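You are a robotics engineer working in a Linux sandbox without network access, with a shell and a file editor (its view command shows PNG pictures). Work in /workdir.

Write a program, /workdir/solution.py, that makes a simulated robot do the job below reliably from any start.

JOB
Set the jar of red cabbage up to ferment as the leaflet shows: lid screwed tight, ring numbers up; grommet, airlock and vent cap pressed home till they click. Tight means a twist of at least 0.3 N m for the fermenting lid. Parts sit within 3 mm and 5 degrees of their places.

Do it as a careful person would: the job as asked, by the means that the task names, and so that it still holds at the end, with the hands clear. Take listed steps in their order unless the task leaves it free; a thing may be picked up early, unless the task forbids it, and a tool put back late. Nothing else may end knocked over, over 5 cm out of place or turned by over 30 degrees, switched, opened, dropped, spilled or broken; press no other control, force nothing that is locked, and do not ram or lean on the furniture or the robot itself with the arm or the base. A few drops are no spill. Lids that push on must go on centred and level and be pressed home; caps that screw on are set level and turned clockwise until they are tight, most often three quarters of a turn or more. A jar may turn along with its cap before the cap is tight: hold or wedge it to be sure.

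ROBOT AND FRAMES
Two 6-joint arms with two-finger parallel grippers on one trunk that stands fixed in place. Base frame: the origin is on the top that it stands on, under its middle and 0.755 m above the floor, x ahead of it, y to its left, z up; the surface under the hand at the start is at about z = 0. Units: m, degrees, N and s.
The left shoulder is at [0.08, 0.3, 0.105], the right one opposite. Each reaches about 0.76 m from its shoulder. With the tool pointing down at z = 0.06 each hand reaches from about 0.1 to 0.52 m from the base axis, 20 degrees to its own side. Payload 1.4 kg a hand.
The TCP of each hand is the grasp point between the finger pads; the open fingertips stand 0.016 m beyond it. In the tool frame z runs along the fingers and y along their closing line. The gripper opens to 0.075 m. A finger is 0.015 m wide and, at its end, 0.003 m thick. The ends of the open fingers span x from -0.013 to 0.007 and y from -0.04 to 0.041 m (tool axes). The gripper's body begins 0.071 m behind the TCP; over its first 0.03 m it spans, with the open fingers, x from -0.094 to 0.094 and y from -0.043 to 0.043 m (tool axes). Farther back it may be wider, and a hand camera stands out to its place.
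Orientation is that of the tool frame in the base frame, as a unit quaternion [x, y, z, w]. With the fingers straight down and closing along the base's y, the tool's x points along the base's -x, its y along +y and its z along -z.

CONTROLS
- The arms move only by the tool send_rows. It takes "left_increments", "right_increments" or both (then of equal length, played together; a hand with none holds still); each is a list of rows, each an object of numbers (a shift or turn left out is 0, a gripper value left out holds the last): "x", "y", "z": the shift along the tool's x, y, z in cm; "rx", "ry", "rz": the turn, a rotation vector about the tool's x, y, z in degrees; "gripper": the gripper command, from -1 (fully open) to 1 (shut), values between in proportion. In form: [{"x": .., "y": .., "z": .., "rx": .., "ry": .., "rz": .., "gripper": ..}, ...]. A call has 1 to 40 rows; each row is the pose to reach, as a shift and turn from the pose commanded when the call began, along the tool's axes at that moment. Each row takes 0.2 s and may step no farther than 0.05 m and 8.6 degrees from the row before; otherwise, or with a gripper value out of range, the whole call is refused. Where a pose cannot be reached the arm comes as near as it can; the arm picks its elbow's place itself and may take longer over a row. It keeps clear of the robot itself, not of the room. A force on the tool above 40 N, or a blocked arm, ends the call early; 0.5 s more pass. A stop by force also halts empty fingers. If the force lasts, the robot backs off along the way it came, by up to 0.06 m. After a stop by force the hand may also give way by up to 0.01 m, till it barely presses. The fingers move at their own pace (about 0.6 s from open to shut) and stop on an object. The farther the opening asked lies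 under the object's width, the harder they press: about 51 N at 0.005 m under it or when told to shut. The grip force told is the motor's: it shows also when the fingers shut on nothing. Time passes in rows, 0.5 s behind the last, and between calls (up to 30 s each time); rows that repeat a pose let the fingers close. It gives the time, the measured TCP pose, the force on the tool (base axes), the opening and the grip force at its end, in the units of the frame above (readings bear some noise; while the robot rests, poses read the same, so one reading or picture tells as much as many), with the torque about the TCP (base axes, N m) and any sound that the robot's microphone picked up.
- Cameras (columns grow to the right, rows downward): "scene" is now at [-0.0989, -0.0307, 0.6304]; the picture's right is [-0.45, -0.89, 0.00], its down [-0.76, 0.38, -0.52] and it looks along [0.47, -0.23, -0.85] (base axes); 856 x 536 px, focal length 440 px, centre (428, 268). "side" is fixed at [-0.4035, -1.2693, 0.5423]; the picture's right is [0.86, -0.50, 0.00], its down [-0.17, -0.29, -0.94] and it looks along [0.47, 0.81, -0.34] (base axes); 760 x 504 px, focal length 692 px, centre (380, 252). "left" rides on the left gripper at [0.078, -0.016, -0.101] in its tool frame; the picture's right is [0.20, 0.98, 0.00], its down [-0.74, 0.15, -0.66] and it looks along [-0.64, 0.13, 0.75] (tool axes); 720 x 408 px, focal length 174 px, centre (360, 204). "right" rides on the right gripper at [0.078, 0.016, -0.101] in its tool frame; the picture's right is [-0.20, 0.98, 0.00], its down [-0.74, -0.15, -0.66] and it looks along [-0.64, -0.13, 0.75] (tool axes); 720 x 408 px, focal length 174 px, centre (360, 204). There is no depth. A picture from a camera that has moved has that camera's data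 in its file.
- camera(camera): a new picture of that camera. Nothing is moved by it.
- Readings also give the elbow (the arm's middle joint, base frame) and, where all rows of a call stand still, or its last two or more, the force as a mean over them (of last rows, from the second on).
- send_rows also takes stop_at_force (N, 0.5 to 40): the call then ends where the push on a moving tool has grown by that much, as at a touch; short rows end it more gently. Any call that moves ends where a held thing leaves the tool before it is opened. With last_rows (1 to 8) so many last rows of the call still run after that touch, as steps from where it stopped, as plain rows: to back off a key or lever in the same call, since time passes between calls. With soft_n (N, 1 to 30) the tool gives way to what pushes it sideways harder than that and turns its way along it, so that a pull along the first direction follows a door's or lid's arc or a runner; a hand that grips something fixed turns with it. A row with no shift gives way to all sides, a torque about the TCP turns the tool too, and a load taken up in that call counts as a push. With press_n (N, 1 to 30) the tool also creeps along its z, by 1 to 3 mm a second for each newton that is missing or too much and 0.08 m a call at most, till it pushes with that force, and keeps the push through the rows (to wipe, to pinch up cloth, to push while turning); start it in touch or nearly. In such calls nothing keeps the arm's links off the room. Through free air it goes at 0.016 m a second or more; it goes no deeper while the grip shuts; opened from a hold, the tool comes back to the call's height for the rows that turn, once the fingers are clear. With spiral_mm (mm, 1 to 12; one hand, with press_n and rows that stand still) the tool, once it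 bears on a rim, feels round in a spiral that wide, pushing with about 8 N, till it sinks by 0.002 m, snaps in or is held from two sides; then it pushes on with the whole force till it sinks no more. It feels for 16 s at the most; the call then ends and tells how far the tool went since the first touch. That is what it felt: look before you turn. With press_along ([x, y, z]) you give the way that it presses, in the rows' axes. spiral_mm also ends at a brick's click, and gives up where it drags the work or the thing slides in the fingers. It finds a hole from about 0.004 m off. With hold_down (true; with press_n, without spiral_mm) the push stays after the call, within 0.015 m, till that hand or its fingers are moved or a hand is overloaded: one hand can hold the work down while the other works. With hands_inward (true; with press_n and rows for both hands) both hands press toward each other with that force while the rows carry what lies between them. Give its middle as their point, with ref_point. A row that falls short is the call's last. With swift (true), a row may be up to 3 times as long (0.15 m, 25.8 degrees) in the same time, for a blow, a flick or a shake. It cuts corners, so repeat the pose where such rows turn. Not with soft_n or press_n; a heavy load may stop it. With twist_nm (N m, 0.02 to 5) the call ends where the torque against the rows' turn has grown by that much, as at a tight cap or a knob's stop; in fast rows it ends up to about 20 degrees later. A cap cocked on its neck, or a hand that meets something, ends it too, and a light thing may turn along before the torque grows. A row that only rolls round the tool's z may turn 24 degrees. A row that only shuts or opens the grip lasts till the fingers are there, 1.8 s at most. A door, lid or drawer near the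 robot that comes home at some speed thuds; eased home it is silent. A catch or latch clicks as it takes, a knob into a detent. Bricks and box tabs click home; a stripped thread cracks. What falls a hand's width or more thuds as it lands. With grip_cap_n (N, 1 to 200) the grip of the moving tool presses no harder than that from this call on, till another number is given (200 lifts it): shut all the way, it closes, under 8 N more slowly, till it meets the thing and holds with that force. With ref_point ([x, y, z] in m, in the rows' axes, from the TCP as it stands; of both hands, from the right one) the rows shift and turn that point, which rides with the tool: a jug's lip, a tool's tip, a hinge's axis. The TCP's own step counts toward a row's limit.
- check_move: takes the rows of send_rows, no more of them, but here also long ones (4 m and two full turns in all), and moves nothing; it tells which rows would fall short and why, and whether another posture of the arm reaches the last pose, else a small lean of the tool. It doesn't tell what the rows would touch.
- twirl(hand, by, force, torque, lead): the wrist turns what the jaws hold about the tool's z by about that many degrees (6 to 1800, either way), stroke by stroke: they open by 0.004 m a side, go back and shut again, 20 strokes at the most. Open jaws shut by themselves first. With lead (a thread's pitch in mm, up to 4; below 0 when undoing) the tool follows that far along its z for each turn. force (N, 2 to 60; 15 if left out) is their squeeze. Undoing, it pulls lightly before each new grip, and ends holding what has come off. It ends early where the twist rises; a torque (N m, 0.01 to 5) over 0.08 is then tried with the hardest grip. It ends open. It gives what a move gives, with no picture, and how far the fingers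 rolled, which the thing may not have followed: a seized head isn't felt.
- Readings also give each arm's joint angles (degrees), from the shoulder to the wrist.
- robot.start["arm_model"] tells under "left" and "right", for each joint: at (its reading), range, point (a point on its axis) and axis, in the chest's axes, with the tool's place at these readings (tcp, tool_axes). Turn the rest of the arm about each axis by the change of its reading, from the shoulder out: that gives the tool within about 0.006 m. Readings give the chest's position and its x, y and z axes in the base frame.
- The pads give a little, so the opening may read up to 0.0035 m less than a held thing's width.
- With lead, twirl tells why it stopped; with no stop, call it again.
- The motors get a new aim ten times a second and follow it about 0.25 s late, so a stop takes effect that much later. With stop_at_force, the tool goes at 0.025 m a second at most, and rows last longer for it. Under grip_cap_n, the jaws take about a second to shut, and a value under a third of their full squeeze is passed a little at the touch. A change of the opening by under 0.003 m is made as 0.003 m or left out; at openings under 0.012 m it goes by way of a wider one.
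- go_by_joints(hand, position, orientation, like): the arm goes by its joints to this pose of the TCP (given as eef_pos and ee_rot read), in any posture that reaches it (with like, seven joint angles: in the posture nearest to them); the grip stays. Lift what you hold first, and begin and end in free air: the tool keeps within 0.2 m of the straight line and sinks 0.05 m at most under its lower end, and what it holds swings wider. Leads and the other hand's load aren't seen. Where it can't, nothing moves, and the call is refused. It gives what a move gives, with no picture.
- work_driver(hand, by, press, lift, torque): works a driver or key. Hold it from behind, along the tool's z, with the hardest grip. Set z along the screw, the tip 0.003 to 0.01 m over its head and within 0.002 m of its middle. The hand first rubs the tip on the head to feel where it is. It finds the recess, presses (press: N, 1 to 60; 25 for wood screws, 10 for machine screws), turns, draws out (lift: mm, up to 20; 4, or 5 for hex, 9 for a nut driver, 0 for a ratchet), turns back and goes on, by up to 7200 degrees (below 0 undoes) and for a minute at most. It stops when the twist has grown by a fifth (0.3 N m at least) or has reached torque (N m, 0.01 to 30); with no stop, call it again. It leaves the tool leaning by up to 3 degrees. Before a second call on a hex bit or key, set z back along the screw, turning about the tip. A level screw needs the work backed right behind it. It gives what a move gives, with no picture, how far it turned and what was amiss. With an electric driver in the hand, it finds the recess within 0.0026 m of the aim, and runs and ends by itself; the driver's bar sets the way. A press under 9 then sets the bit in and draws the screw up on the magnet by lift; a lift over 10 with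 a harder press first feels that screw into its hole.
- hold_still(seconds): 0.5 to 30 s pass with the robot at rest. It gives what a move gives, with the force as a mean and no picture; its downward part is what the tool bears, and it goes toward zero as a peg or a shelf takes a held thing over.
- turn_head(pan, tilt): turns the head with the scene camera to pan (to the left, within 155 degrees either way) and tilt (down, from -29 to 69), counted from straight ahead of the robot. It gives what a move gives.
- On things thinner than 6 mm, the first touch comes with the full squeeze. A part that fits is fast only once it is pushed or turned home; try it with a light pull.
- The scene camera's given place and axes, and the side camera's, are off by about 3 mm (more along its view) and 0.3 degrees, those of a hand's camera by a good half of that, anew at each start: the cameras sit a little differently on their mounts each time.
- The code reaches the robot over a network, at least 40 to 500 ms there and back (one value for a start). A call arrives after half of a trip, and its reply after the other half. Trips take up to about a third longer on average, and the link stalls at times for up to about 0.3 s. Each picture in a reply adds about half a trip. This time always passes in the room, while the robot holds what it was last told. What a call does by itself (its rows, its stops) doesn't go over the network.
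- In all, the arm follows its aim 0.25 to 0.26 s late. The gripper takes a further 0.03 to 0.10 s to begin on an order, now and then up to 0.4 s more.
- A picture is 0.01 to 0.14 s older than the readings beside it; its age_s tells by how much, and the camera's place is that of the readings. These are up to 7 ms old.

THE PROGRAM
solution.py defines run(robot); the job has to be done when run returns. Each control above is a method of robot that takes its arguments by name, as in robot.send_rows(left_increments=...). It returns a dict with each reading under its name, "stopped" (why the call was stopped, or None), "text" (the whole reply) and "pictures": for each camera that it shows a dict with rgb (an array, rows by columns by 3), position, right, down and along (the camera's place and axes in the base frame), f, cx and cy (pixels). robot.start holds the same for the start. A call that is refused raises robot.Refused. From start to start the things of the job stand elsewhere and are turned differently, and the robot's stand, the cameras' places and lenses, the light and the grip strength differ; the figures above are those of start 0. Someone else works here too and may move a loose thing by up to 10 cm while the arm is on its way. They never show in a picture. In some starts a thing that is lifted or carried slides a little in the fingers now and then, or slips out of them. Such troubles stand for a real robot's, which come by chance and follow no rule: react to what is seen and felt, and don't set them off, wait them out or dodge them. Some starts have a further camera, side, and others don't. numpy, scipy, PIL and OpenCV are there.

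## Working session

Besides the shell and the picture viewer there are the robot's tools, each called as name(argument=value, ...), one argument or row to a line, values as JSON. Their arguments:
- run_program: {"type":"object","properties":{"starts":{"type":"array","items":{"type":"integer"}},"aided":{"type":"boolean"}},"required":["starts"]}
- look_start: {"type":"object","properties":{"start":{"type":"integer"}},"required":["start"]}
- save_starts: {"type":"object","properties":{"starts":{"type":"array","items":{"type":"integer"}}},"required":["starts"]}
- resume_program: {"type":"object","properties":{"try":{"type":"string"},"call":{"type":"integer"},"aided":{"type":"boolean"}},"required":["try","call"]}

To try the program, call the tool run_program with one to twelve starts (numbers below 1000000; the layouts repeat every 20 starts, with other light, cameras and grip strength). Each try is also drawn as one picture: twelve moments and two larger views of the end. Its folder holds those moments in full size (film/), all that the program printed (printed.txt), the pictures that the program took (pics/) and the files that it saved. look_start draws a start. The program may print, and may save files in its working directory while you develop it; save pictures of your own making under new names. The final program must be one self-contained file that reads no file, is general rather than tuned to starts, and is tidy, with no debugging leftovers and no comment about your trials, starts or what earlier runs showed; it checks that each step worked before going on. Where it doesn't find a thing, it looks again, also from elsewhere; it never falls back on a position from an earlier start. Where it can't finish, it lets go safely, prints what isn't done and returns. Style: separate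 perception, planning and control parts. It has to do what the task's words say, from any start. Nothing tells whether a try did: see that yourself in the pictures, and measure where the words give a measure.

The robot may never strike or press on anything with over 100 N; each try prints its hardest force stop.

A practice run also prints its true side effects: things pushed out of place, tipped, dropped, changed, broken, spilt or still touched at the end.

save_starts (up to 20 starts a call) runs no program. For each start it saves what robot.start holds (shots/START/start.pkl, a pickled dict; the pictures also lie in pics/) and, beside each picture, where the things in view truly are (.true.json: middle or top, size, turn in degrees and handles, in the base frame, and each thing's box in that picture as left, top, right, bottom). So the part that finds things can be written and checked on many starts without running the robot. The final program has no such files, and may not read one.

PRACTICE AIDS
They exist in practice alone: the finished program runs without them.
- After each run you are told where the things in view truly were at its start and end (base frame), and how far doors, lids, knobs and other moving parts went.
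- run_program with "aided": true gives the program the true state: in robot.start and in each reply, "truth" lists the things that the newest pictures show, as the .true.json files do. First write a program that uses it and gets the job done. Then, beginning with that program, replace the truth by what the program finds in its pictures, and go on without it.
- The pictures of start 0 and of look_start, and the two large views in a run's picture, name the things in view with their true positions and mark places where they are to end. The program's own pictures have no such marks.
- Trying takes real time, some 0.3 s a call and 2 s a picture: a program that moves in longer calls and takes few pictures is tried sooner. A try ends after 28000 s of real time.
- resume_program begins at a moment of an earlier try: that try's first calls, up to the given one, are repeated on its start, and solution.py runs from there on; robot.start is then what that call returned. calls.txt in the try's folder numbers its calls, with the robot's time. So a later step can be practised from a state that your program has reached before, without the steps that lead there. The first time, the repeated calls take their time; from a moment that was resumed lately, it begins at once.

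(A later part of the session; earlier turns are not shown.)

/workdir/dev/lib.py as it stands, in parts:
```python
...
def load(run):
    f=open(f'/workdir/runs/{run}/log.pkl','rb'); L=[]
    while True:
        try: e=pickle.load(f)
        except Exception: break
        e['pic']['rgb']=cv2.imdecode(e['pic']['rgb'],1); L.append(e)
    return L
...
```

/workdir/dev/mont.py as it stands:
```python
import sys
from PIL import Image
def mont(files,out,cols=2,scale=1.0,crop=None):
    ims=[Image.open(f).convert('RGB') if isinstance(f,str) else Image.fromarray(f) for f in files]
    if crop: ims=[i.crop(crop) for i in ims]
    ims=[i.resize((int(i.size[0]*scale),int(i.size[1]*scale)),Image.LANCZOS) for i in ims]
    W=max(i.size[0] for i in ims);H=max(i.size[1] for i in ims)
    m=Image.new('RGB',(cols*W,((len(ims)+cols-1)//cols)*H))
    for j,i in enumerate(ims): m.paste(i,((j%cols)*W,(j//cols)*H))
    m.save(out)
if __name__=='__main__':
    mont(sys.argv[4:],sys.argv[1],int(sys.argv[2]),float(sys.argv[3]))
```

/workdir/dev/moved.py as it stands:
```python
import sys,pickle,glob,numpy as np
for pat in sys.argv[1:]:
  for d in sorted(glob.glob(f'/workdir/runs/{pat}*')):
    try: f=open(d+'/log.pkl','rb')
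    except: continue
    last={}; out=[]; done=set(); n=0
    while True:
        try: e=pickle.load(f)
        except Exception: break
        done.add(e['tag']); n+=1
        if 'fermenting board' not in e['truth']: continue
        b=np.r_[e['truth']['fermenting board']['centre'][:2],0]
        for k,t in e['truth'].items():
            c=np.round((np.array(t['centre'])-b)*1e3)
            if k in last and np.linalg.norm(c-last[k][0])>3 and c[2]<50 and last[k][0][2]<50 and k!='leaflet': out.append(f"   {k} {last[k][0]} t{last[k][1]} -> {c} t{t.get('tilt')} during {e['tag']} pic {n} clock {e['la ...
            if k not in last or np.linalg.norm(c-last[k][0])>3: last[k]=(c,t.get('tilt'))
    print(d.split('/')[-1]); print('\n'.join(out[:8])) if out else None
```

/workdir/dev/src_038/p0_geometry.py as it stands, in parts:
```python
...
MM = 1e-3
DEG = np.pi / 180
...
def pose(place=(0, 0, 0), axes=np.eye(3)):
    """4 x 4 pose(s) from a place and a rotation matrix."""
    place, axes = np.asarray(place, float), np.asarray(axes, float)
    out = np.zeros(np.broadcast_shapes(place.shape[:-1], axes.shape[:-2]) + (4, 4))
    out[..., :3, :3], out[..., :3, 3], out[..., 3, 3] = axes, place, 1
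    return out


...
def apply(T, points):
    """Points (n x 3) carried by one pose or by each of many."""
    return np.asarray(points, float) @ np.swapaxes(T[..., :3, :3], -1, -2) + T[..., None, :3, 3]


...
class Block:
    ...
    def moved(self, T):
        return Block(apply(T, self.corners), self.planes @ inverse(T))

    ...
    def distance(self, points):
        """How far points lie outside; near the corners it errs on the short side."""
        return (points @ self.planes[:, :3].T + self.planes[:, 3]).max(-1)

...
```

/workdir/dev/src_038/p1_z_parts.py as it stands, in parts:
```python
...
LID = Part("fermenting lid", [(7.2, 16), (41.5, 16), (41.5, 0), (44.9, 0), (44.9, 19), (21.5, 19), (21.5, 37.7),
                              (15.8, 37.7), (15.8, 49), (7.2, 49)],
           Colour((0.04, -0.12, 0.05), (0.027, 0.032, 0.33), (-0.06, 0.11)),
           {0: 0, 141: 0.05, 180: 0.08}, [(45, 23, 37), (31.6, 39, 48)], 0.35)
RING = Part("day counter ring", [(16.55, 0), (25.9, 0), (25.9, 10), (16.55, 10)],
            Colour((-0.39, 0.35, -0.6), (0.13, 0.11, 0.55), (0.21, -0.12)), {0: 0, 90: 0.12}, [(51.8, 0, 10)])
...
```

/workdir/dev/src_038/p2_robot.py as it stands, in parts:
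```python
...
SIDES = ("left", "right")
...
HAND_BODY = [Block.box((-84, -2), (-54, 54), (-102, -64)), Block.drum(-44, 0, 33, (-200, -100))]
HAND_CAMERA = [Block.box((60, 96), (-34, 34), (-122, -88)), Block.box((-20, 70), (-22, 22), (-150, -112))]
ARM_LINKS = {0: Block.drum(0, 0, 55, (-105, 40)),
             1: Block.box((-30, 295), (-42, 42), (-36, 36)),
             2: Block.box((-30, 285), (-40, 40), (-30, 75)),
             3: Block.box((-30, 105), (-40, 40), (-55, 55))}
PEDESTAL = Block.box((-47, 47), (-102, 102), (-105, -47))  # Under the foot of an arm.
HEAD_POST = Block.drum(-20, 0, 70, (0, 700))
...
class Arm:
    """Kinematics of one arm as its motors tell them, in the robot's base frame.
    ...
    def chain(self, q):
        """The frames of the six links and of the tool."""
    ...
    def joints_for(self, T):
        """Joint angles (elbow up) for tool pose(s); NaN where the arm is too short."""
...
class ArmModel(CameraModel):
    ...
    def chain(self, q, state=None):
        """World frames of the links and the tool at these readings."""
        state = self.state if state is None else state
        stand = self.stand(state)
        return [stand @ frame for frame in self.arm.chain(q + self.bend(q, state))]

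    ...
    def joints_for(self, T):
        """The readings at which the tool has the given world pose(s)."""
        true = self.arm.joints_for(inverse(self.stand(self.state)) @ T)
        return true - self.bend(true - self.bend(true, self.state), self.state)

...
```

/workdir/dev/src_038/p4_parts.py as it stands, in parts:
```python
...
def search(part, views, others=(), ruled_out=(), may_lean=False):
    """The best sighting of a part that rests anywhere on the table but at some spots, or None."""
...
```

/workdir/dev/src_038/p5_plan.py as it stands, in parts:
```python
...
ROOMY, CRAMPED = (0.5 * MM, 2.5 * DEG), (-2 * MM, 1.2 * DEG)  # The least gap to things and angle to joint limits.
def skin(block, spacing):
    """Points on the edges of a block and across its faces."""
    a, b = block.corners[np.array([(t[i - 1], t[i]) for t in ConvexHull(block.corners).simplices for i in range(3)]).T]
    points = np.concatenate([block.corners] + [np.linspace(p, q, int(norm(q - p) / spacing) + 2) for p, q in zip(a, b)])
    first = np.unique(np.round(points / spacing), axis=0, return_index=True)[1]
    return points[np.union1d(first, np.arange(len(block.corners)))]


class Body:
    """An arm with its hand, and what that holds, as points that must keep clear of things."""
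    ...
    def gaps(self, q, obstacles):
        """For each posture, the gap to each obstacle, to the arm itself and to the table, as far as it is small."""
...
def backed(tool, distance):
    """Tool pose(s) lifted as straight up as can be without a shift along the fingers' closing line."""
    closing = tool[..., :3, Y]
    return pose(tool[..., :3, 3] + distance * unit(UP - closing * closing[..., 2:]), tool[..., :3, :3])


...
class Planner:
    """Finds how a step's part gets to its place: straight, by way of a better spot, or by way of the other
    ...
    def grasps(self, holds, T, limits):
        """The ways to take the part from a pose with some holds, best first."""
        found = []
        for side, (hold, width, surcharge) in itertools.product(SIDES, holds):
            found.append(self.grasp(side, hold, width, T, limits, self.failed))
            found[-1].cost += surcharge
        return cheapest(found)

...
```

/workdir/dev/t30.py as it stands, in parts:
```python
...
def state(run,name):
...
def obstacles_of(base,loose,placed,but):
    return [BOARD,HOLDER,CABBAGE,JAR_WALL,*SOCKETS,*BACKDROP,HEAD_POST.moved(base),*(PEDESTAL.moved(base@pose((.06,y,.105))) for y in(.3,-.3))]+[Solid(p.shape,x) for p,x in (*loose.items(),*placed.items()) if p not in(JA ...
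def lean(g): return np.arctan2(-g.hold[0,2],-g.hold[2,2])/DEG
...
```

run_program(
  starts=[7],
  aided=true,
)

```text
start 7: the program ran to its end; ended at 37 s after 450 calls; force stops 0; side effects: none; picture: runs/041_start7/film.png
truly, at the start (base frame, m): press plate middle [0.245, 0.065, 0.033], turned -90.0 degrees; stoneware weight middle [0.429, -0.016, 0.025], turned -123.0 degrees; day counter ring middle [0.171, -0.194, 0.014], turned 113.0 degrees; airlock float middle [0.312, -0.266, 0.026], turned -111.0 degrees; fermenting lid middle [0.233, 0.179, 0.037], turned -66.0 degrees; grommet middle [0.186, -0.127, 0.021], turned 5.0 degrees; airlock middle [0.483, -0.216, 0.016], turned -20.0 degrees; vent cap middle [0.395, -0.104, 0.018], turned -15.0 degrees; jar of red cabbage middle [0.3, -0.07, 0.075], turned -90.0 degrees; dinner candle middle [0.649, 0.305, 0.238], turned 66.0 degrees; candlestick middle [0.649, 0.304, 0.07], turned -118.0 degrees; fermenting board middle [0.3, -0.07, 0.019], turned -90.0 degrees; serving turntable middle [0.65, -0.512, 0.022], turned to -0.0 degrees (shut 0.0, open 360.0); dinner candle middle [0.7, 0.489, 0.238], turned 98.0 degrees; candlestick middle [0.701, 0.488, 0.07], turned -86.0 degrees; leaflet middle [0.665, 0.0, 0.133], turned -90.0 degrees
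truly, at the end (base frame, m): press plate middle [0.245, 0.065, 0.033], turned -90.0 degrees; stoneware weight middle [0.429, -0.016, 0.025], turned -123.0 degrees; day counter ring middle [0.171, -0.194, 0.014], turned 113.0 degrees; airlock float middle [0.312, -0.266, 0.026], turned -111.0 degrees; fermenting lid middle [0.233, 0.179, 0.037], turned -66.0 degrees; grommet middle [0.186, -0.127, 0.021], turned 5.0 degrees; airlock middle [0.483, -0.216, 0.016], turned -20.0 degrees; vent cap middle [0.395, -0.104, 0.018], turned -15.0 degrees; jar of red cabbage middle [0.3, -0.07, 0.075], turned -90.0 degrees; fermenting board middle [0.3, -0.07, 0.019], turned -90.0 degrees; dinner candle middle [0.649, 0.305, 0.238], turned 66.0 degrees; serving turntable middle [0.65, -0.512, 0.022], turned to -0.0 degrees (shut 0.0, open 360.0); candlestick middle [0.649, 0.304, 0.07], turned -118.0 degrees
truly, parts that move: serving turntable turns from 0 (shut) to 360 (open) degrees: -0 at the start, -0 to -0 on the way, -0 at the end
```

```bash
cd /workdir; export OMP_NUM_THREADS=1; cat > dev/t87.py <<'E'
from lib import *
import re,collections
d=pickle.load(open('/workdir/runs/041_start7/self.pkl','rb'))
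c=collections.Counter(re.sub(r'[\d.]+','#',o['text'])[:150] for o in d['out'])
for k,v in c.most_common(12): print(v,k)
for o in d['out'][:6]: print(o['text'][:600]); print()
E
python3 dev/t87.py
```

```text
363 every row is in reach
10 right hand would fall short: row # (row #: the arm would meet the robot's body; short by # m and # degrees; no clear posture reaches the last pose fro
6 left hand would fall short: row #, # (row #: the arm would meet the robot's body; short by # m and # degrees; no clear posture reaches the last pose f
5 right hand would fall short: row #, #, #, #, #, #, #, #, #, #, #, #, #, #, #, #, #, #, #, #, # (row #: the arm would meet the robot's body; short by #
4 left hand would fall short: row # (row #: the arm would meet the robot's body; short by # m and # degrees; no clear posture reaches the last pose from
4 left hand would fall short: row #, #, #, # (row #: the arm would meet the robot's body; short by # m and # degrees; no clear posture reaches the last 
3 left hand would fall short: row #, #, #, #, #, #, #, #, # (row #: the arm would meet the robot's body; short by # m and # degrees; no clear posture re
3 right hand would fall short: row #, #, # (row #: the arm would meet the robot's body; short by # m and # degrees; no clear posture reaches the last po
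3 right hand would fall short: row #, #, #, #, #, #, #, #, #, #, #, # (row #: the arm would meet the robot's body; short by # m and # degrees; no clear 
3 right hand would fall short: row #, # (row #: the arm would meet the robot's body; short by # m and # degrees; no clear posture reaches the last pose 
3 right hand would fall short: row #, #, #, #, # (row #: the arm would meet the robot's body; short by # m and # degrees; no clear posture reaches the l
2 left hand would fall short: row #, #, #, #, #, # (row #: the arm would meet the robot's body; short by # m and # degrees; no clear posture reaches the
every row is in reach

every row is in reach

every row is in reach

every row is in reach

every row is in reach

every row is in reach
```

```bash
cd /workdir; export OMP_NUM_THREADS=1; cat > dev/t87.py <<'E'
from lib import *
import re,collections
d=pickle.load(open('/workdir/runs/041_start7/self.pkl','rb'))
arms={h:Arm(d['start']['arm_model'][h],np.array([0,0,.105])) for h in SIDES}
data=[]
for o in d['out']:
    t=o['text']; bad=np.zeros(40,bool)
    if 'fall short' in t:
        if 'meet' not in t: print(t[:200]); continue
        bad[[int(x)-1 for x in re.search(r'short: row ([\d, ]+)',t).group(1).split(',')]]=True
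    elif 'in reach' not in t: print(t[:200]); continue
    first=bad.argmax() if bad.any() else 40
    for i in range(min(first+1,40)): data.append((o['side'],o['opening'],o['path'][i],bad[i]))
pickle.dump(data,open('/workdir/dev/selfdata.pkl','wb'))
def parts(side,opening,q):
    arm=arms[side]; fr=arm.chain(q); op=opening*MM
    groups=dict(fing=np.r_[Body.FINGER+(0,op/2,0),(Body.FINGER+(0,op/2,0))*(1,-1,1)],heel=Body.HEEL+(0,op/2,0),body=skin(HAND_BODY[0],.012),drum=skin(HAND_BODY[1],.012),cam=np.concatenate([skin(b,.012) for b in HAND_CAMERA]))
    obs=dict(l0=ARM_LINKS[0].moved(fr[0]),l1=ARM_LINKS[1].moved(fr[1]),ped=PEDESTAL.moved(pose(arm.foot)),post=HEAD_POST)
    out={}
    for g,p in groups.items():
        P=apply(fr[-1],p)
        for k,b in obs.items(): out[g+'-'+k]=b.distance(P).min()/MM
    for k,b in obs.items(): out['l3-'+k]=b.distance(apply(fr[3],Body.LINKS[3])).min()/MM
    return out
if __name__=='__main__':
  rows=[]
  for side,op,q,bad in data:
    if bad:
        p=parts(side,op,q); s=sorted(p.items(),key=lambda x:x[1])[:3]
        rows.append((s[0][0],s[0][1],'%s %d %s %s'%(side[0],op,' '.join('%s %.0f'%x for x in s),np.round(q/DEG))))
  for r in sorted(rows): print(r[2])
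E
python3 dev/t87.py
```

```text
right hand would fall short: row 20, 21, 22, 23, 24, 25, 26, 27, 28, 29, 30, 31, 32, 33, 34, 35, 36, 37, 38, 39, 40 (row 20: joint 4 at its end (1 is at the shoulder); short by 0.009 m and 183.0 degre
l 30 body-l0 -18 body-l1 -17 cam-l1 -0 [  85. -139.  140.   84.  -46.  -26.]
r 30 body-l0 -13 body-l1 -10 fing-l1 -2 [  39. -158.  135.   81.  -17.   72.]
r 30 body-l0 22 fing-ped 32 heel-l0 36 [  93. -135.  123.   86.   10.  -92.]
l 30 body-l1 -12 body-l0 -11 fing-l1 -0 [-116. -160.  135.   83.   14.   69.]
l 30 body-l1 -6 fing-ped -2 body-l0 -1 [ -84. -143.  139.   76.   -5.   83.]
r 30 body-l1 -3 heel-l1 0 body-l0 4 [   2. -120.  132.   83.   -3. -110.]
r 75 body-l1 -3 body-l0 -1 fing-l1 1 [   2. -150.  134.   80.   -3.  107.]
r 30 body-post -6 fing-post 2 cam-post 13 [ 76. -92. 115.  49.  12.  29.]
l 75 body-post -5 fing-post -4 l3-post 4 [-84. -76. 105.  84.  -0.  -7.]
r 75 cam-l0 -12 cam-l1 -7 l3-l1 -2 [ 108. -167.  150.   57.  -24.  -41.]
l 75 cam-l0 -12 cam-l1 -11 fing-l1 38 [ -16. -131.  129.   67.   11.   21.]
l 30 cam-l0 -9 cam-l1 -6 body-l0 35 [ -97. -142.  127.   73.   12.   23.]
r 30 cam-l0 -8 cam-l1 -2 body-l0 54 [  42. -144.  127.   63.   17.  -26.]
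r 75 cam-l0 -2 cam-l1 -0 fing-ped 5 [  76. -153.  145.   59.   14.   39.]
l 75 cam-l0 3 cam-l1 4 fing-ped 28 [ -61. -104.  123.   68.    7.   12.]
l 75 cam-l0 3 cam-l1 4 cam-ped 51 [ -13. -109.  124.   67.   16.   -7.]
r 75 cam-l0 8 cam-l1 8 cam-ped 67 [-15. -97. 121.  73.  -2.  -2.]
r 75 cam-l1 -25 fing-l1 -3 fing-l0 3 [  22. -129.  126.   90.   34.    5.]
l 30 cam-l1 -19 fing-l0 26 cam-l0 30 [ -70. -132.  118.   97.   43.  -11.]
r 30 cam-l1 -14 cam-l0 -7 fing-ped 21 [-85. -97. 128.  71.  52. -14.]
r 30 cam-l1 -10 cam-l0 14 fing-l1 46 [  49. -123.  120.   83.  -38.    1.]
l 30 cam-l1 -9 cam-l0 -1 fing-ped 5 [-120. -134.  131.   80.   25.  -57.]
r 75 cam-l1 -8 cam-l0 -7 fing-l1 28 [  30. -136.  129.   71.  -21.  -21.]
l 30 cam-l1 -6 cam-l0 3 fing-l1 55 [ -54. -113.  123.   76.   39.    6.]
l 75 cam-l1 -4 cam-l0 4 fing-l1 41 [ -6. -91. 119.  81. -15.  19.]
r 30 cam-l1 -2 cam-l0 5 fing-l1 48 [ 33. -89. 119.  82. -14.   1.]
r 30 cam-l1 0 cam-l0 2 fing-l1 53 [ -1. -98. 120.  79.  11.  -8.]
l 30 cam-l1 0 cam-l0 1 fing-ped 4 [ -75. -135.  135.   72.    0.  -41.]
r 75 cam-l1 4 cam-l0 5 fing-ped 11 [ 59. -91. 119.  78.  -3.  -2.]
l 30 cam-l1 7 cam-l0 9 cam-ped 42 [  46. -102.  121.   72.  -36.   18.]
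l 75 cam-ped -6 fing-ped 4 l3-l0 10 [-119. -143.  152.   43.   39.  -51.]
r 75 cam-ped -5 l3-post 0 cam-l1 9 [  86. -104.  131.   50.  -40.   18.]
l 30 cam-post 1 fing-post 5 l3-l0 12 [ -77. -127.  154.   15.   -6.  -87.]
r 30 cam-post 8 fing-ped 9 body-l1 13 [  75. -119.  128.   86.   -0.  105.]
l 75 fing-l0 -8 fing-l1 -4 body-l0 3 [-113. -150.  129.   82.   16.   42.]
l 75 fing-l0 1 fing-l1 1 body-l0 8 [ -17. -127.  123.   89.   -5.   61.]
r 75 fing-l0 1 fing-l1 2 body-l0 6 [  55. -147.  129.   84.   -6.   85.]
l 75 fing-l1 -13 body-l1 -1 cam-l1 -0 [  -6. -136.  133.   80.  -33.  -25.]
r 75 fing-l1 -5 fing-ped -1 cam-l1 -1 [  65. -113.  128.   83.  -13.   49.]
r 75 fing-l1 -5 fing-l0 -3 body-l0 -0 [  24. -149.  132.   78.   -8.   62.]
l 75 fing-l1 -2 fing-l0 7 fing-ped 12 [-54. -92. 123.  94.   3.  86.]
r 30 fing-l1 -1 fing-l0 5 body-l1 9 [  78. -135.  125.   97.   -1.   85.]
l 75 fing-l1 -1 cam-l1 6 fing-l0 7 [ -29. -109.  121.   90.    3.   36.]
r 75 fing-l1 3 fing-l0 6 cam-l1 8 [  41. -122.  124.   87.   -7.  -35.]
l 30 fing-ped -11 cam-l1 18 fing-l0 38 [-60. -76. 111.  94. -10.  44.]
r 30 fing-ped -11 fing-l0 -1 cam-l1 -1 [  42. -102.  128.   86.   -6.   45.]
l 75 fing-ped -10 cam-l1 17 l3-post 27 [-79. -76. 111.  88.  11.  25.]
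l 75 fing-ped -7 cam-l1 9 fing-l0 14 [-54. -83. 118.  86.   1.  36.]
l 30 fing-ped -7 fing-l0 33 fing-l1 33 [-48. -88. 119.  90. -19.  75.]
r 75 fing-ped -7 heel-ped 17 fing-l1 17 [ 68. -83. 120.  86.  -6. -53.]
r 75 fing-ped -6 fing-l0 21 fing-l1 21 [ 79. -81. 119.  89. -22.  71.]
l 75 fing-ped -5 fing-l1 19 fing-l0 20 [-45. -88. 116.  94. -17.  81.]
r 75 fing-ped -4 fing-l1 13 fing-l0 16 [  53. -115.  123.   84.    1.   51.]
r 75 fing-ped -2 l3-post 11 fing-l1 16 [  83. -102.  120.   88.  -17.   61.]
l 75 fing-ped -2 fing-l0 39 fing-l1 43 [-67. -82. 110.  95. -10.  77.]
l 75 fing-ped -1 fing-l1 5 fing-l0 11 [ -96. -133.  128.   83.   19.  -88.]
l 30 fing-ped 0 fing-l0 5 fing-l1 20 [-56. -73. 120.  90.  -1.  59.]
r 30 fing-ped 2 fing-l1 25 cam-post 28 [  57. -110.  122.   90.    1.   82.]
l 75 fing-ped 4 heel-l1 15 fing-post 21 [ -92. -117.  130.   76.   -0.  -93.]
l 30 fing-ped 4 body-l1 7 body-l0 18 [ -83. -128.  136.   75.  -30.   90.]
r 75 fing-ped 5 body-ped 39 fing-l1 46 [ 45. -73. 112.  97.   7.  95.]
l 30 fing-ped 6 cam-l1 27 heel-ped 40 [-59. -92. 115.  89.  -6. -42.]
r 30 fing-ped 6 body-post 18 l3-post 19 [ 81. -77. 109.  96.  17. -67.]
l 30 fing-ped 11 cam-post 14 fing-l1 39 [-60. -92. 116.  93.  -7. -71.]
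l 30 fing-ped 11 heel-ped 35 cam-l1 38 [-56. -92. 118.  87. -11. -48.]
r 30 fing-ped 12 body-ped 29 cam-post 37 [ 54. -69. 114.  91.  17.  47.]
r 30 fing-post -4 l3-l0 -1 l3-l1 8 [  81. -142.  157.   21.    7.   54.]
r 75 fing-post 2 body-post 13 l3-post 26 [ 115. -124.  123.   72.   -2.  -75.]
r 75 heel-l1 -6 heel-l0 2 body-l0 8 [  37. -140.  130.   82.   -2. -103.]
l 30 heel-l1 1 body-l1 4 body-l0 6 [  32. -100.  129.   86.  -11. -112.]
r 75 heel-l1 3 heel-l0 6 fing-l1 7 [  35. -131.  128.   85.    2.  -93.]
r 75 heel-post -9 l3-post -0 cam-l0 6 [  92. -113.  122.   69.  -14.   -2.]
r 75 heel-post -7 fing-post -5 body-post -1 [  95. -120.  144.   22.  -25.   29.]
r 75 heel-post -5 cam-l1 5 fing-ped 7 [ 111. -119.  133.   67.  -21.   52.]
l 75 l3-post -61 drum-post -54 body-post -30 [-97. -78. 100.  93.   7.  47.]
r 75 l3-post -60 drum-post -53 body-post -31 [ 99. -82. 104.  88. -12. -56.]
```

```bash
cd /workdir; export OMP_NUM_THREADS=1; cat > dev/t88.py <<'E'
from t30 import *
from t87 import parts
for run in ('040_start167','039_start147','029_start107'):
    models,base,loose,placed,step=state(run,'day counter ring'); T=loose[RING]; obs=obstacles_of(base,loose,placed,RING)
    P=Planner(models,step,placed[LID],obs)
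    for g in P.grasps(P.holds,T,ROOMY)[:4]:
        m=models[g.side]
        for d in (0,.03,.065):
            q=m.joints_for(backed(g.tool,d)); p=parts(g.side,g.opening/MM,q)
            print(run,g.side,'%.0f %.1f'%(lean(g),g.cost),d,' '.join('%s %.0f'%x for x in sorted(p.items(),key=lambda x:x[1])[:3]),np.round(q/DEG),'own gap',Body(m,g.opening).gaps(q,[])[0,0]/MM)
E
python3 dev/t88.py
```

```text
right hand would fall short: row 20, 21, 22, 23, 24, 25, 26, 27, 28, 29, 30, 31, 32, 33, 34, 35, 36, 37, 38, 39, 40 (row 20: joint 4 at its end (1 is at the shoulder); short by 0.009 m and 183.0 degre
040_start167 right 25 5.1 0 fing-ped 7 heel-l1 7 body-l1 11 [  48. -123.  137.   71.    8.  -93.] own gap 6.478835871576396
040_start167 right 25 5.1 0.03 heel-l1 6 fing-l1 10 fing-ped 15 [  48. -126.  131.   80.    8.  -93.] own gap 6.547640084878778
040_start167 right 25 5.1 0.065 fing-l0 16 heel-l0 16 fing-l1 17 [  48. -128.  124.   88.    8.  -93.] own gap 18.17521133575739
040_start167 right 18 5.3 0 fing-ped 6 heel-ped 10 heel-l1 12 [  58. -122.  137.   70.   -0.  -88.] own gap 11.548067594129733
040_start167 right 18 5.3 0.03 heel-l1 7 fing-l1 10 fing-ped 17 [  58. -124.  131.   79.   -0.  -88.] own gap 7.7311095866422415
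040_start167 right 18 5.3 0.065 fing-l1 14 heel-l0 16 fing-l0 18 [  57. -126.  124.   88.   -0.  -89.] own gap 15.187605533732329
040_start167 right 32 5.7 0 heel-l1 5 fing-ped 8 body-l1 8 [  39. -124.  137.   72.   17.  -98.] own gap 4.480570983042415
040_start167 right 32 5.7 0.03 heel-l1 5 fing-l1 12 body-l1 16 [  38. -127.  131.   81.   17.  -98.] own gap 4.6420781344214195
040_start167 right 32 5.7 0.065 fing-l0 14 fing-l1 15 heel-l0 16 [  38. -128.  124.   90.   17.  -99.] own gap 16.188532880954522
040_start167 right 12 5.8 0 fing-ped 9 body-ped 14 body-l1 15 [  64. -121.  138.   63.  -10.  -48.] own gap 10.252074906258366
040_start167 right 12 5.8 0.03 fing-l1 6 fing-ped 9 body-l1 12 [  67. -125.  133.   73.  -11.  -46.] own gap 5.025735167303619
040_start167 right 12 5.8 0.065 fing-l1 9 fing-l0 13 fing-ped 17 [  70. -127.  126.   82.  -11.  -43.] own gap 9.417154432972557
039_start147 right 25 5.1 0 fing-ped 7 heel-l1 12 fing-l1 14 [  52. -120.  135.   72.    5.  -89.] own gap 11.617656795994192
039_start147 right 25 5.1 0.03 heel-l1 12 fing-l1 14 fing-ped 17 [  52. -123.  130.   80.    5.  -90.] own gap 12.677196944291937
039_start147 right 25 5.1 0.065 fing-l1 18 fing-l0 21 heel-l0 21 [  51. -124.  122.   89.    5.  -90.] own gap 19.686973934030004
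039_start147 right 32 5.3 0 fing-ped 9 heel-l1 10 fing-l1 12 [  43. -122.  136.   72.   13.  -94.] own gap 9.4665350853282
039_start147 right 32 5.3 0.03 heel-l1 11 fing-l1 13 fing-ped 18 [  42. -125.  130.   80.   13.  -94.] own gap 10.533682703020464
039_start147 right 32 5.3 0.065 fing-l1 18 fing-l0 19 heel-l0 20 [  42. -126.  123.   89.   13.  -95.] own gap 18.78297614857112
039_start147 right 18 5.5 0 fing-ped 4 heel-ped 7 body-l1 11 [  61. -123.  138.   65.   -6.  -57.] own gap 14.333715146196614
039_start147 right 18 5.5 0.03 fing-l1 5 fing-ped 10 body-l1 10 [  63. -126.  133.   74.   -7.  -55.] own gap 3.328798403110067
039_start147 right 18 5.5 0.065 fing-l1 7 fing-l0 12 body-l0 14 [  65. -128.  126.   83.   -7.  -53.] own gap 8.053647682484884
039_start147 right 12 5.9 0 fing-ped 3 heel-ped 7 body-l1 15 [  67. -117.  136.   66.  -11.  -55.] own gap 16.703314881316675
039_start147 right 12 5.9 0.03 fing-l1 9 fing-ped 11 body-l1 16 [  68. -120.  131.   75.  -12.  -54.] own gap 7.957329888618802
039_start147 right 12 5.9 0.065 fing-l1 9 fing-l0 17 body-l0 20 [  70. -123.  125.   85.  -12.  -52.] own gap 10.096955849975698
029_start107 right 25 4.5 0 fing-ped 6 heel-l1 12 body-l1 14 [  51. -121.  136.   71.    6.  -87.] own gap 11.891350457581384
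029_start107 right 25 4.5 0.03 heel-l1 12 fing-l1 12 fing-ped 16 [  51. -124.  130.   79.    6.  -87.] own gap 12.176913210594345
029_start107 right 25 4.5 0.065 fing-l1 16 fing-l0 21 heel-l0 23 [  51. -126.  123.   88.    6.  -87.] own gap 18.33866950954082
029_start107 right 32 5.0 0 fing-ped 8 heel-l1 9 fing-l1 12 [  41. -123.  136.   71.   14.  -91.] own gap 8.678949975044675
029_start107 right 32 5.0 0.03 heel-l1 9 fing-l1 10 body-l1 17 [  41. -126.  131.   80.   14.  -92.] own gap 9.515005782993537
029_start107 right 32 5.0 0.065 fing-l1 16 fing-l0 17 heel-l0 20 [  41. -128.  123.   88.   14.  -92.] own gap 17.892556431603083
029_start107 right 18 5.0 0 fing-ped 7 fing-l1 11 heel-ped 12 [  59. -118.  135.   72.   -2.  -88.] own gap 9.79472488953708
029_start107 right 18 5.0 0.03 heel-l1 13 fing-l1 16 fing-ped 19 [  59. -121.  129.   80.   -2.  -88.] own gap 13.21519686311088
029_start107 right 18 5.0 0.065 fing-l1 19 heel-l0 21 fing-l0 24 [  59. -122.  122.   89.   -2.  -88.] own gap 20.216527265359954
029_start107 right 12 5.4 0 fing-ped 5 heel-ped 11 body-ped 15 [  66. -117.  136.   65.  -11.  -53.] own gap 18.227671209349246
029_start107 right 12 5.4 0.03 fing-l1 9 fing-ped 10 body-l1 17 [  67. -121.  131.   74.  -11.  -51.] own gap 9.12190433887182
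029_start107 right 12 5.4 0.065 fing-l1 11 fing-l0 17 body-l0 20 [  69. -123.  125.   84.  -11.  -49.] own gap 12.315126669414541
```

```bash
cd /workdir; export OMP_NUM_THREADS=1; cat > dev/t89.py <<'E'
from t87 import *
rows=[]
for side,op,q,bad in data:
    arm=arms[side]; fr=arm.chain(q); P=np.r_[Body.FINGER+(0,op*MM/2,0),(Body.FINGER+(0,op*MM/2,0))*(1,-1,1),Body.HEEL+(0,op*MM/2,0)]
    W=apply(fr[-1],P)-arm.foot; dd=PEDESTAL.distance(W)
    if dd.min()<.03:
        p=parts(side,op,q); other=min(v for k,v in p.items() if not k.endswith('ped'))
        if other>12: rows.append((bad,dd.min()/MM,W[dd.argmin()]/MM*(1,1 if side=='right' else -1,1),other,op))
for b in (True,False):
    R=sorted([r for r in rows if r[0]==b],key=lambda r:r[1]*(-1 if b else 1))
    print('bad' if b else 'ok',len(R))
    for r in R[:22]: print('  %.0f'%r[1],np.round(r[2]),'%.0f'%r[3],r[4])
E
python3 dev/t89.py
```

```text
right hand would fall short: row 20, 21, 22, 23, 24, 25, 26, 27, 28, 29, 30, 31, 32, 33, 34, 35, 36, 37, 38, 39, 40 (row 20: joint 4 at its end (1 is at the shoulder); short by 0.009 m and 183.0 degre
bad 16
  12 [ -4. 114. -70.] 37 30
  11 [ 13. 113. -38.] 38 30
  11 [ 13. 113. -39.] 14 30
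  6 [  1. 108. -60.] 18 30
  6 [ 18. 108. -50.] 27 30
  5 [ 38. 107. -43.] 46 75
  4 [-32. 106. -51.] 15 75
  2 [ 20. 104. -48.] 25 30
  -2 [ 45.  85. -49.] 39 75
  -4 [ 41.  82. -51.] 13 75
  -5 [ 41.  67. -52.] 19 75
  -6 [ 41.  69. -57.] 21 75
  -7 [ 39.  76. -54.] 17 75
  -7 [ 40.  82. -73.] 33 30
  -10 [ 37.  91. -67.] 17 75
  -11 [ 36.  88. -58.] 18 30
ok 866
  -9 [ 35.  93. -94.] 23 75
  -7 [ 40.  95. -59.] 21 30
  -6 [ 41.  90. -76.] 32 30
  -6 [ 40.  96. -66.] 20 75
  -4 [ 43.  97. -94.] 26 75
  -4 [ 43.  82. -53.] 23 75
  -4 [-39.  98. -52.] 22 30
  -3 [ 44.  75. -52.] 27 75
  -2 [-38. 100. -52.] 23 30
  -2 [-39. 100. -49.] 25 30
  -2 [ 45.  69. -49.] 24 75
  -1 [  43.  101. -101.] 13 75
  -1 [-38. 101. -50.] 26 30
  -1 [ 44.  94. -48.] 44 75
  -1 [ 46. 100. -59.] 24 30
  -0 [ 44. 102. -66.] 23 75
  0 [ 47.  86. -71.] 38 30
  0 [ 47.  59. -69.] 22 30
  0 [ 47.  84. -48.] 33 75
  0 [ 47.  94. -76.] 34 30
  0 [ 47. 102. -50.] 22 30
  0 [ 47.  93. -47.] 25 75
```

```bash
cd /workdir; export OMP_NUM_THREADS=1; python3 dev/moved.py 039 040 029 | grep -v "^$" | cut -c1-170
```

```text
039_start140
039_start141
   airlock [ 100. -149.   28.] t90 -> [  99. -145.   28.] t91 during press plate pic 16 clock 85
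039_start142
   airlock [ -15. -217.   28.] t90 -> [ -18. -218.   28.] t90 during fermenting lid pic 54 clock 270
   grommet [ -44. -293.   21.] t0 -> [  20. -291.   21.] t0 during grommet pic 78 clock 453
039_start143
   airlock [ 113. -235.   28.] t90 -> [ 116. -239.   28.] t92 during press plate pic 16 clock 95
   day counter ring [-116. -172.   17.] t0 -> [-60. 146.  34.] t2 during day counter ring pic 68 clock 441
   day counter ring [-60. 146.  34.] t2 -> [-60. 143.  17.] t0 during day counter ring pic 69 clock 453
039_start144
   airlock [115. -24.  28.] t90 -> [96. -1. 28.] t90 during press plate pic 16 clock 81
   airlock [96. -1. 28.] t90 -> [-61. 141.  44.] t89 during airlock pic 100 clock 573
   airlock [-61. 141.  44.] t89 -> [-54. 130.  28.] t90 during airlock pic 101 clock 588
039_start145
   day counter ring [ 94. -18.  17.] t0 -> [-37. 199.  35.] t1 during day counter ring pic 87 clock 518
   day counter ring [-37. 199.  35.] t1 -> [-38. 201.  17.] t0 during day counter ring pic 88 clock 529
039_start146
   day counter ring [ -91. -245.   17.] t0 -> [ -23. -263.   17.] t0 during day counter ring pic 62 clock 378
039_start147
   day counter ring [-129. -124.   14.] t21 -> [ -69. -134.   34.] t10 during day counter ring pic 79 clock 438
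   day counter ring [ -69. -134.   34.] t10 -> [ -70. -132.   17.] t0 during day counter ring pic 80 clock 451
039_start148
   stoneware weight [136.  74.  24.] t15 -> [140.  73.  23.] t14 during stoneware weight pic 31 clock 133
039_start149
039_start150
   press plate [-85. 137.  33.] t0 -> [ 5. 97. 33.] t0 during press plate pic 13 clock 59
   airlock [-97. -19.  28.] t90 -> [-42. 200.  44.] t93 during airlock pic 125 clock 690
   airlock [-42. 200.  44.] t93 -> [-40. 200.  28.] t90 during airlock pic 126 clock 710
039_start151
   airlock float [-102. -295.   26.] t0 -> [   8. -191.   43.] t2 during airlock float pic 129 clock 637
   airlock float [   8. -191.   43.] t2 -> [   7. -191.   26.] t0 during airlock float pic 130 clock 649
040_start152
   press plate [-103.   67.   33.] t0 -> [-56. 101.  33.] t0 during press plate pic 14 clock 82
040_start153
040_start154
   day counter ring [103. -18.  17.] t0 -> [ -68. -129.   36.] t4 during day counter ring pic 68 clock 346
   day counter ring [ -68. -129.   36.] t4 -> [ -69. -130.   17.] t0 during day counter ring pic 69 clock 365
040_start155
   grommet [-41. 199.  38.] t7 -> [-42. 201.  21.] t0 during grommet pic 106 clock 612
040_start156
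   airlock float [-139. -248.   10.] t90 -> [ 40. 200.  39.] t91 during airlock float pic 109 clock 707
   airlock float [ 40. 200.  39.] t91 -> [ 41. 199.  22.] t90 during airlock float pic 110 clock 717
040_start157
   airlock [143. -90.  20.] t96 -> [146. -89.  16.] t90 during fermenting lid pic 71 clock 317
040_start158
   airlock [ 109. -293.   28.] t90 -> [ 351. -387.   16.] t90 during press plate pic 16 clock 94
040_start159
   wing nut [-205. -215. -315.] t0 -> [-205. -135. -315.] t0 during grommet pic 87 clock 405
   wing nut [-205. -135. -315.] t0 -> [-205. -215. -315.] t0 during grommet pic 88 clock 419
   wing nut [-205. -215. -315.] t0 -> [-205. -135. -315.] t0 during grommet pic 90 clock 444
   grommet [ -91. -236.   21.] t0 -> [ 55. 141.  27.] t1 during grommet pic 93 clock 475
   grommet [ 55. 141.  27.] t1 -> [ 63. 142.  22.] t54 during grommet pic 94 clock 484
   wing nut [-205. -135. -315.] t0 -> [-205. -215. -315.] t0 during vent cap pic 138 clock 712
040_start166
   day counter ring [ -91. -245.   17.] t0 -> [-56. 139.  27.] t1 during day counter ring pic 68 clock 353
   day counter ring [-56. 139.  27.] t1 -> [-59. 139.  17.] t0 during day counter ring pic 69 clock 365
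040_start167
   day counter ring [-129. -124.   14.] t21 -> [-57. 140.  35.] t3 during day counter ring pic 76 clock 467
   day counter ring [-57. 140.  35.] t3 -> [-59. 143.  17.] t0 during day counter ring pic 77 clock 477
040_start172
040_start176
   airlock float [-139. -248.   10.] t90 -> [ 41. 202.  39.] t90 during airlock float pic 113 clock 698
   airlock float [ 41. 202.  39.] t90 -> [ 41. 199.  22.] t88 during airlock float pic 114 clock 708
029_start100
   stoneware weight [59. 99. 28.] t0 -> [ 75. 181.  28.] t0 during stoneware weight pic 29 clock 133
   fermenting lid [  5. 305.  37.] t0 -> [  5. 315.  36.] t16 during fermenting lid pic 49 clock 222
029_start101
   airlock [ 100. -149.   28.] t90 -> [ 102. -153.   28.] t91 during press plate pic 16 clock 94
   airlock float [ -99. -218.   26.] t0 -> [ -64. -175.   26.] t0 during airlock float pic 122 clock 714
029_start102
   stoneware weight [102. 131.  28.] t0 -> [ 64. 210.  28.] t0 during stoneware weight pic 28 clock 133
029_start103
   airlock [ 113. -235.   28.] t90 -> [ 116. -239.   28.] t92 during press plate pic 16 clock 89
   stoneware weight [101. 173.  28.] t0 -> [ 33. 114.  28.] t0 during stoneware weight pic 29 clock 121
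   stoneware weight [-63. 133.  39.] t2 -> [-64. 130.  28.] t0 during stoneware weight pic 73 clock 327
029_start105
   stoneware weight [86. 99. 28.] t0 -> [ 40. 139.  28.] t0 during stoneware weight pic 29 clock 154
   day counter ring [ 94. -18.  17.] t0 -> [-58. 141.  35.] t1 during day counter ring pic 75 clock 471
   day counter ring [-58. 141.  35.] t1 -> [-59. 139.  17.] t0 during day counter ring pic 76 clock 491
029_start107
029_start111
029_start113
   fermenting lid [-79. 133.  37.] t0 -> [ -4. 110.  37.] t0 during press plate pic 13 clock 63
029_start69
029_start86
   day counter ring [ -91. -245.   17.] t0 -> [-54. 139.  34.] t2 during day counter ring pic 68 clock 378
   day counter ring [-54. 139.  34.] t2 -> [-57. 140.  17.] t0 during day counter ring pic 69 clock 391
029_start92
029_start96
   airlock float [-139. -248.   10.] t90 -> [ 41. 199.  39.] t91 during airlock float pic 119 clock 719
   airlock float [ 41. 199.  39.] t91 -> [ 40. 199.  22.] t88 during airlock float pic 120 clock 728
```

```bash
cd /workdir; cat src/p3_views.py
```

```text
# ======================================================================================
# Perception: pictures and where they were taken from
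# ======================================================================================

class View:
    """A picture, the world pose of its camera, and the bodies that hide things from it."""

    def __init__(self, name, picture):
        self.name = name
        self.image = picture["rgb"].astype(np.float32)
        self.size = np.array(self.image.shape[1::-1])
        self.focal = picture["f"]
        self.centre = np.array([picture["cx"], picture["cy"]]) - 0.5
        axes = np.c_[picture["right"], picture["down"], picture["along"]]
        self.told = pose(picture["position"], Rotation.from_matrix(axes).as_matrix())
        self.T = self.told
        self.blocks = []
        self.maps = {}

    @property
    def eye(self):
        return self.T[:3, 3]

    def project(self, points, T=None):
        local = apply(inverse(self.T if T is None else T), points)
        return local[..., :2] / np.maximum(local[..., 2:], 1e-3) * self.focal + self.centre

    def depth(self, points):
        return (points - self.eye) @ self.T[:3, 2]

    def frames(self, points, border=4):
        """Which points lie in the picture."""
        at = self.project(points)
        return (self.depth(points) > 0.02) & ((at > border) & (at < self.size - 1 - border)).all(-1)

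    def sees(self, points, more=()):
        """Which points lie in the picture with nothing known in front of them."""
        seen = self.frames(points)
        for block in (*self.blocks, *more):
            seen &= ~block.hides(self.eye, points)
        return seen

    @staticmethod
    def sample(image, at):
        flat = at.reshape(-1, at.shape[-2], 2).astype(np.float32)
        values = cv2.remap(image, flat, None, cv2.INTER_LINEAR, borderMode=cv2.BORDER_REPLICATE)
        return values.reshape(at.shape[:-1] + image.shape[2:])

    def greenness(self):
        """Tells board and leaflet from the wooden table, whatever the light."""
        smooth = cv2.GaussianBlur(self.image, (0, 0), 1.0) + 4
        return np.log(smooth[..., 1] / smooth[..., 0])

    def across(self, points, runs, outs):
        """Where edges appear, and the direction in the picture that leads out across them."""
        at = self.project(points)
        normal = unit(self.project(points + 1e-4 * runs) - at)[:, ::-1] * (1, -1)
        return at, normal * np.sign(dot(self.project(points + 1e-4 * outs) - at, normal))[:, None]

    def profiles(self, image, at, normal, offsets):
        """The image along short lines across edges, each a mean of three side by side."""
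        line = at[:, None] + offsets[:, None] * normal[:, None]
        run = (normal[:, ::-1] * (1, -1))[:, None]
        return sum(self.sample(image, line + k * run) for k in (-1, 0, 1)) / 3

    def slope(self, points, normal):
        """Pixels that a point moves along the normal for each metre that it moves in the world."""
        local = apply(inverse(self.T), points)
        rate = np.c_[normal, -dot(normal, local[:, :2]) / local[:, 2]] * (self.focal / local[:, 2:])
        return rate @ self.T[:3, :3].T


def peak(score, offsets, reach):
    """The best offset of each row, between samples, favouring those near zero; and its score."""
    best = (score * np.exp(-0.5 * (offsets / reach) ** 2))[:, 1:-1].argmax(1) + 1
    before, at, after = (score[np.arange(len(score)), best + k] for k in (-1, 0, 1))
    shift = np.clip((before - after) / np.minimum(before - 2 * at + after, -1e-9) / 2, -1, 1)
    return offsets[best] + shift * (offsets[1] - offsets[0]), np.where(at >= np.maximum(before, after) * 0.9, at, 0)


def spread_along(lines, spacing):
    """Points along lines, with each one's run, outward direction and the number of its line."""
    parts = []
    for number, (a, b, out) in enumerate(lines):
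        count = max(2, int(norm(b - a) / spacing))
        parts.append((a + (b - a) * np.linspace(0.04, 0.96, count)[:, None], np.tile(unit(b - a), (count, 1)),
                      np.tile(out, (count, 1)), np.full(count, number)))
    return [np.concatenate(column) for column in zip(*parts)]


def brightness_edges(view, points, runs, outs, reach):
    """Finds where it gets darker across the given edges. Gives which were found, where, and their normals."""
    if "brightness" not in view.maps:
        view.maps["brightness"] = view.image @ np.array([0, 0.6, 0.4], np.float32)
    at, normal = view.across(points, runs, outs)
    offsets = np.arange(-reach - 1, reach + 1.1, 0.5)
    level = view.profiles(view.maps["brightness"], at, normal, offsets)
    offset, fall = peak(level[:, :-2] - level[:, 2:], offsets[1:-1], reach)
    return fall > np.maximum(3, 0.05 * level.mean(1)), at + offset[:, None] * normal, normal


def colour_edges(view, points, runs, outs, reach):
    """The same for the edges of something dull grey against any other colour."""
    at, normal = view.across(points, runs, outs)
    offsets = np.arange(-reach - 2, reach + 2.1, 0.5)
    rgb = view.profiles(view.image, at, normal, offsets)
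    grey = np.exp(-np.square(np.ptp(rgb, axis=-1) / 25) - np.square(rgb.mean(-1) / 110))
    offset, change = peak(norm(rgb[:, 5:-3] - rgb[:, 3:-5]) * grey[:, :-8], offsets[4:-4], reach)
    return change > 2.5, at + offset[:, None] * normal, normal


def find_board(view):
    """The board's rough pose in the base frame, from a picture whose pose is taken as told."""
    cell, count = 5 * MM, 300
    middle = np.array([0.3, 0.0, BOARD_TOP])
    x, y = grid(*[(np.arange(count) - count / 2) * cell] * 2)
    size = np.round(2 * BOARD_HALF[::-1] / cell).astype(int)
    green, best = view.greenness(), (0.0, None)
    green = np.clip(green - np.percentile(green, 96), -0.5, 0) + 0.25

    def summed(image, grow):
        return cv2.boxFilter(image, -1, tuple(int(s) for s in size + grow), normalize=False,
                             borderType=cv2.BORDER_CONSTANT)

    for yaw in np.arange(-90, 90, 3) * DEG:
        frame = pose(middle) @ turn(Z, yaw)
        points = apply(frame, np.c_[x, y, 0 * x]).reshape(count, count, 3)
        level = view.sample(green, view.project(points)) * view.frames(points)
        score = (summed(level, 0) - 0.8 * (summed(level, 12) - summed(level, 0))) / size.prod()
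        index = np.unravel_index(score.argmax(), score.shape)
        if score[index] > best[0]:
            best = score[index], pose(points[index] * (1, 1, 0), frame[:3, :3])
    return best[1] if best[0] > 0.08 else None


def lock_on(view, cov, rng):
    """A pose near the view's own under which the board's outline roughly fits the picture."""
    points, runs, outs, _ = spread_along(board_edges(view.eye), 15 * MM)
    seen = view.sees(points)
    if seen.sum() < 10:
        return view.T
    normal = view.across(points[seen], runs[seen], outs[seen])[1]
    green, mean, spread = view.greenness(), np.zeros(6), cov * 1.5
    for width in (16, 10, 6, 4, 3):
        steps = rng.multivariate_normal(mean, spread, 400)
        tried = pose(view.eye + steps[:, :3], Rotation.from_rotvec(steps[:, 3:]).as_matrix() @ view.T[:3, :3])
        at = view.project(points[seen], tried)
        framed = ((at > 0) & (at < view.size)).all(-1)
        smooth = cv2.GaussianBlur(green, (0, 0), width / 3)
        step = view.sample(smooth, at - width / 2 * normal) - view.sample(smooth, at + width / 2 * normal)
        score = np.where(framed, np.clip(step, -0.2, 0.5), 0.15).mean(1) - 0.002 * dot(steps, steps @ np.linalg.inv(cov))
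        elite = steps[np.argsort(-score)[:30]]
        mean, spread = elite.mean(0), np.cov(elite.T) + 0.1 * spread
    return nudged(view.T, mean)


def fit_lines(view, lines_from, find_edges, spacing, guess, cov, reaches):
    """Moves the view to where known lines fall on edges of its picture. Gives the share of them
    that fit and the normal equations for a further step."""
    prior = np.linalg.inv(cov)
    for reach in reaches:
        edges = spread_along(lines_from(view.eye), spacing)
        seen = view.sees(edges[0])
        if seen.sum() < 15:
            return 0.0, None, None
        points, runs, outs, line = (column[seen] for column in edges)
        found, target, normal = find_edges(view, points, runs, outs, reach)
        variance = 0.6 ** 2 + 0.25 ** 2 * np.bincount(line)[line]
        for again in (True, True, True, False):
            misses = dot(target - view.project(points), normal)
            slope = view.slope(points, normal)
            rows = -np.c_[slope, np.cross(points - view.eye, slope)]
            weight = found * robust_weight(misses, 0.45 * reach) / variance
            information, pull = rows.T @ (rows * weight[:, None]), rows.T @ (weight * misses)
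            if again:
                view.T = nudged(view.T, np.linalg.solve(information + prior, pull + prior @ difference(guess, view.T)))
    return np.mean(found & (np.abs(misses) < 0.7)), information, pull


def localise(view, model, reading, rng):
    """Sets the view's pose from the fixed edges in it and teaches the camera's model what they show."""
    guess, cov = model.predict(reading)
    doubt = np.sqrt(np.diag(cov))
    view.T, cov = guess, cov + spread_of(2 * MM, 0.3 * DEG)
    if (doubt[3:].max() + doubt[:3].max() / 0.3) * view.focal > 4:
        view.T = lock_on(view, cov, rng)
    view.fit, information, pull = fit_lines(view, board_edges, brightness_edges, 8 * MM, guess, cov, (6, 4, 3, 2))
    if view.fit > 0.5:
        model.learn(lambda state: model.camera(reading, state), view.T, information, pull)
    view.T, view.cov = model.predict(reading)
    view.cov = 2 * view.cov + spread_of(0.4 * MM, 0.08 * DEG)


def check_mount(view, model):
    """Teaches an arm's model how its camera is mounted, from the open fingers in the picture."""
    view, guess = copy.copy(view), model.lens()
    view.T, view.blocks = guess, []
    cov = model.first_cov[model.MOUNT, model.MOUNT] * 1.5
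    share, information, pull = fit_lines(view, finger_edges, colour_edges, 1.5 * MM, guess, cov, (10, 7, 5, 3, 2))
    if share > 0.7:
        model.learn(model.mounting, view.T, information / 3, pull / 3)


def board_gain(view):
    """Gains for red, green and blue that give the board its own colour, if enough of it is seen."""
    x, y = grid(np.linspace(-1, 1, 12) * (BOARD_HALF[X] - 0.01), np.linspace(-1, 1, 30) * (BOARD_HALF[Y] - 0.01))
    points = np.c_[x, y, np.full(len(x), BOARD_TOP)]
    points = points[view.sees(points)]
    if len(points) < 30:
        return None
    colours = view.sample(view.image, view.project(points)) + 1
    level = colours.mean(1, keepdims=True)
    colour = np.median(colours / level, 0) * np.percentile(level, 65)
    return (BOARD_COLOUR / colour).astype(np.float32)


class Sight:
    """Turns pictures into views with known poses and even colours."""

    def __init__(self, arms, start_pictures):
        self.arms = arms
        self.lenses = {side: View(side, start_pictures[side]) for side in SIDES}
        self.base, self.models = None, {}
        self.gains = {name: [] for name in (*SIDES, "scene")}
        self.rng = np.random.default_rng(0)

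    def anchor(self, picture):
        """Fixes the world frame to the board in a scene picture. Tells whether that worked."""
        view = View("scene", picture)
        board = find_board(view)
        if board is None:
            return False
        model = HeadModel(inverse(board))
        model.cov *= 9
        view.T, view.blocks = model.predict(view.told)[0], [HOLDER, CABBAGE, GLASS]
        localise(view, model, view.told, self.rng)
        if view.fit < 0.5:
            return False
        board = view.told @ inverse(view.T)
        base = inverse(pose(board[:3, 3] * (1, 1, 0)) @ turn(Z, np.arctan2(board[1, 0], board[0, 0])))
        self.base = base
        self.models = {side: ArmModel(self.arms[side], base, self.lenses[side].told) for side in SIDES}
        self.models["scene"] = HeadModel(base)
        return True

    def view(self, name, picture, joints, openings, things=()):
        view, model = View(name, picture), self.models[name]
        reading = model.expect(view.told if name == "scene" else joints[name])

        def opaque():
            arms = [self.models[side].blocks(joints[side], openings[side], side != name) for side in SIDES]
            return [HOLDER, CABBAGE, *arms[0], *arms[1]]

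        if name != "scene" and openings[name] > FULL_OPENING - 1 * MM:
            check_mount(view, model)
        view.blocks = [*opaque(), GLASS, *things]
        localise(view, model, reading, self.rng)
        gain = board_gain(view) if view.fit > 0.5 else None
        if gain is not None:
            self.gains[name].append(gain)
        if self.gains[name]:
            view.image = view.image * np.median(self.gains[name], 0)
        view.blocks = opaque()
        return view
```

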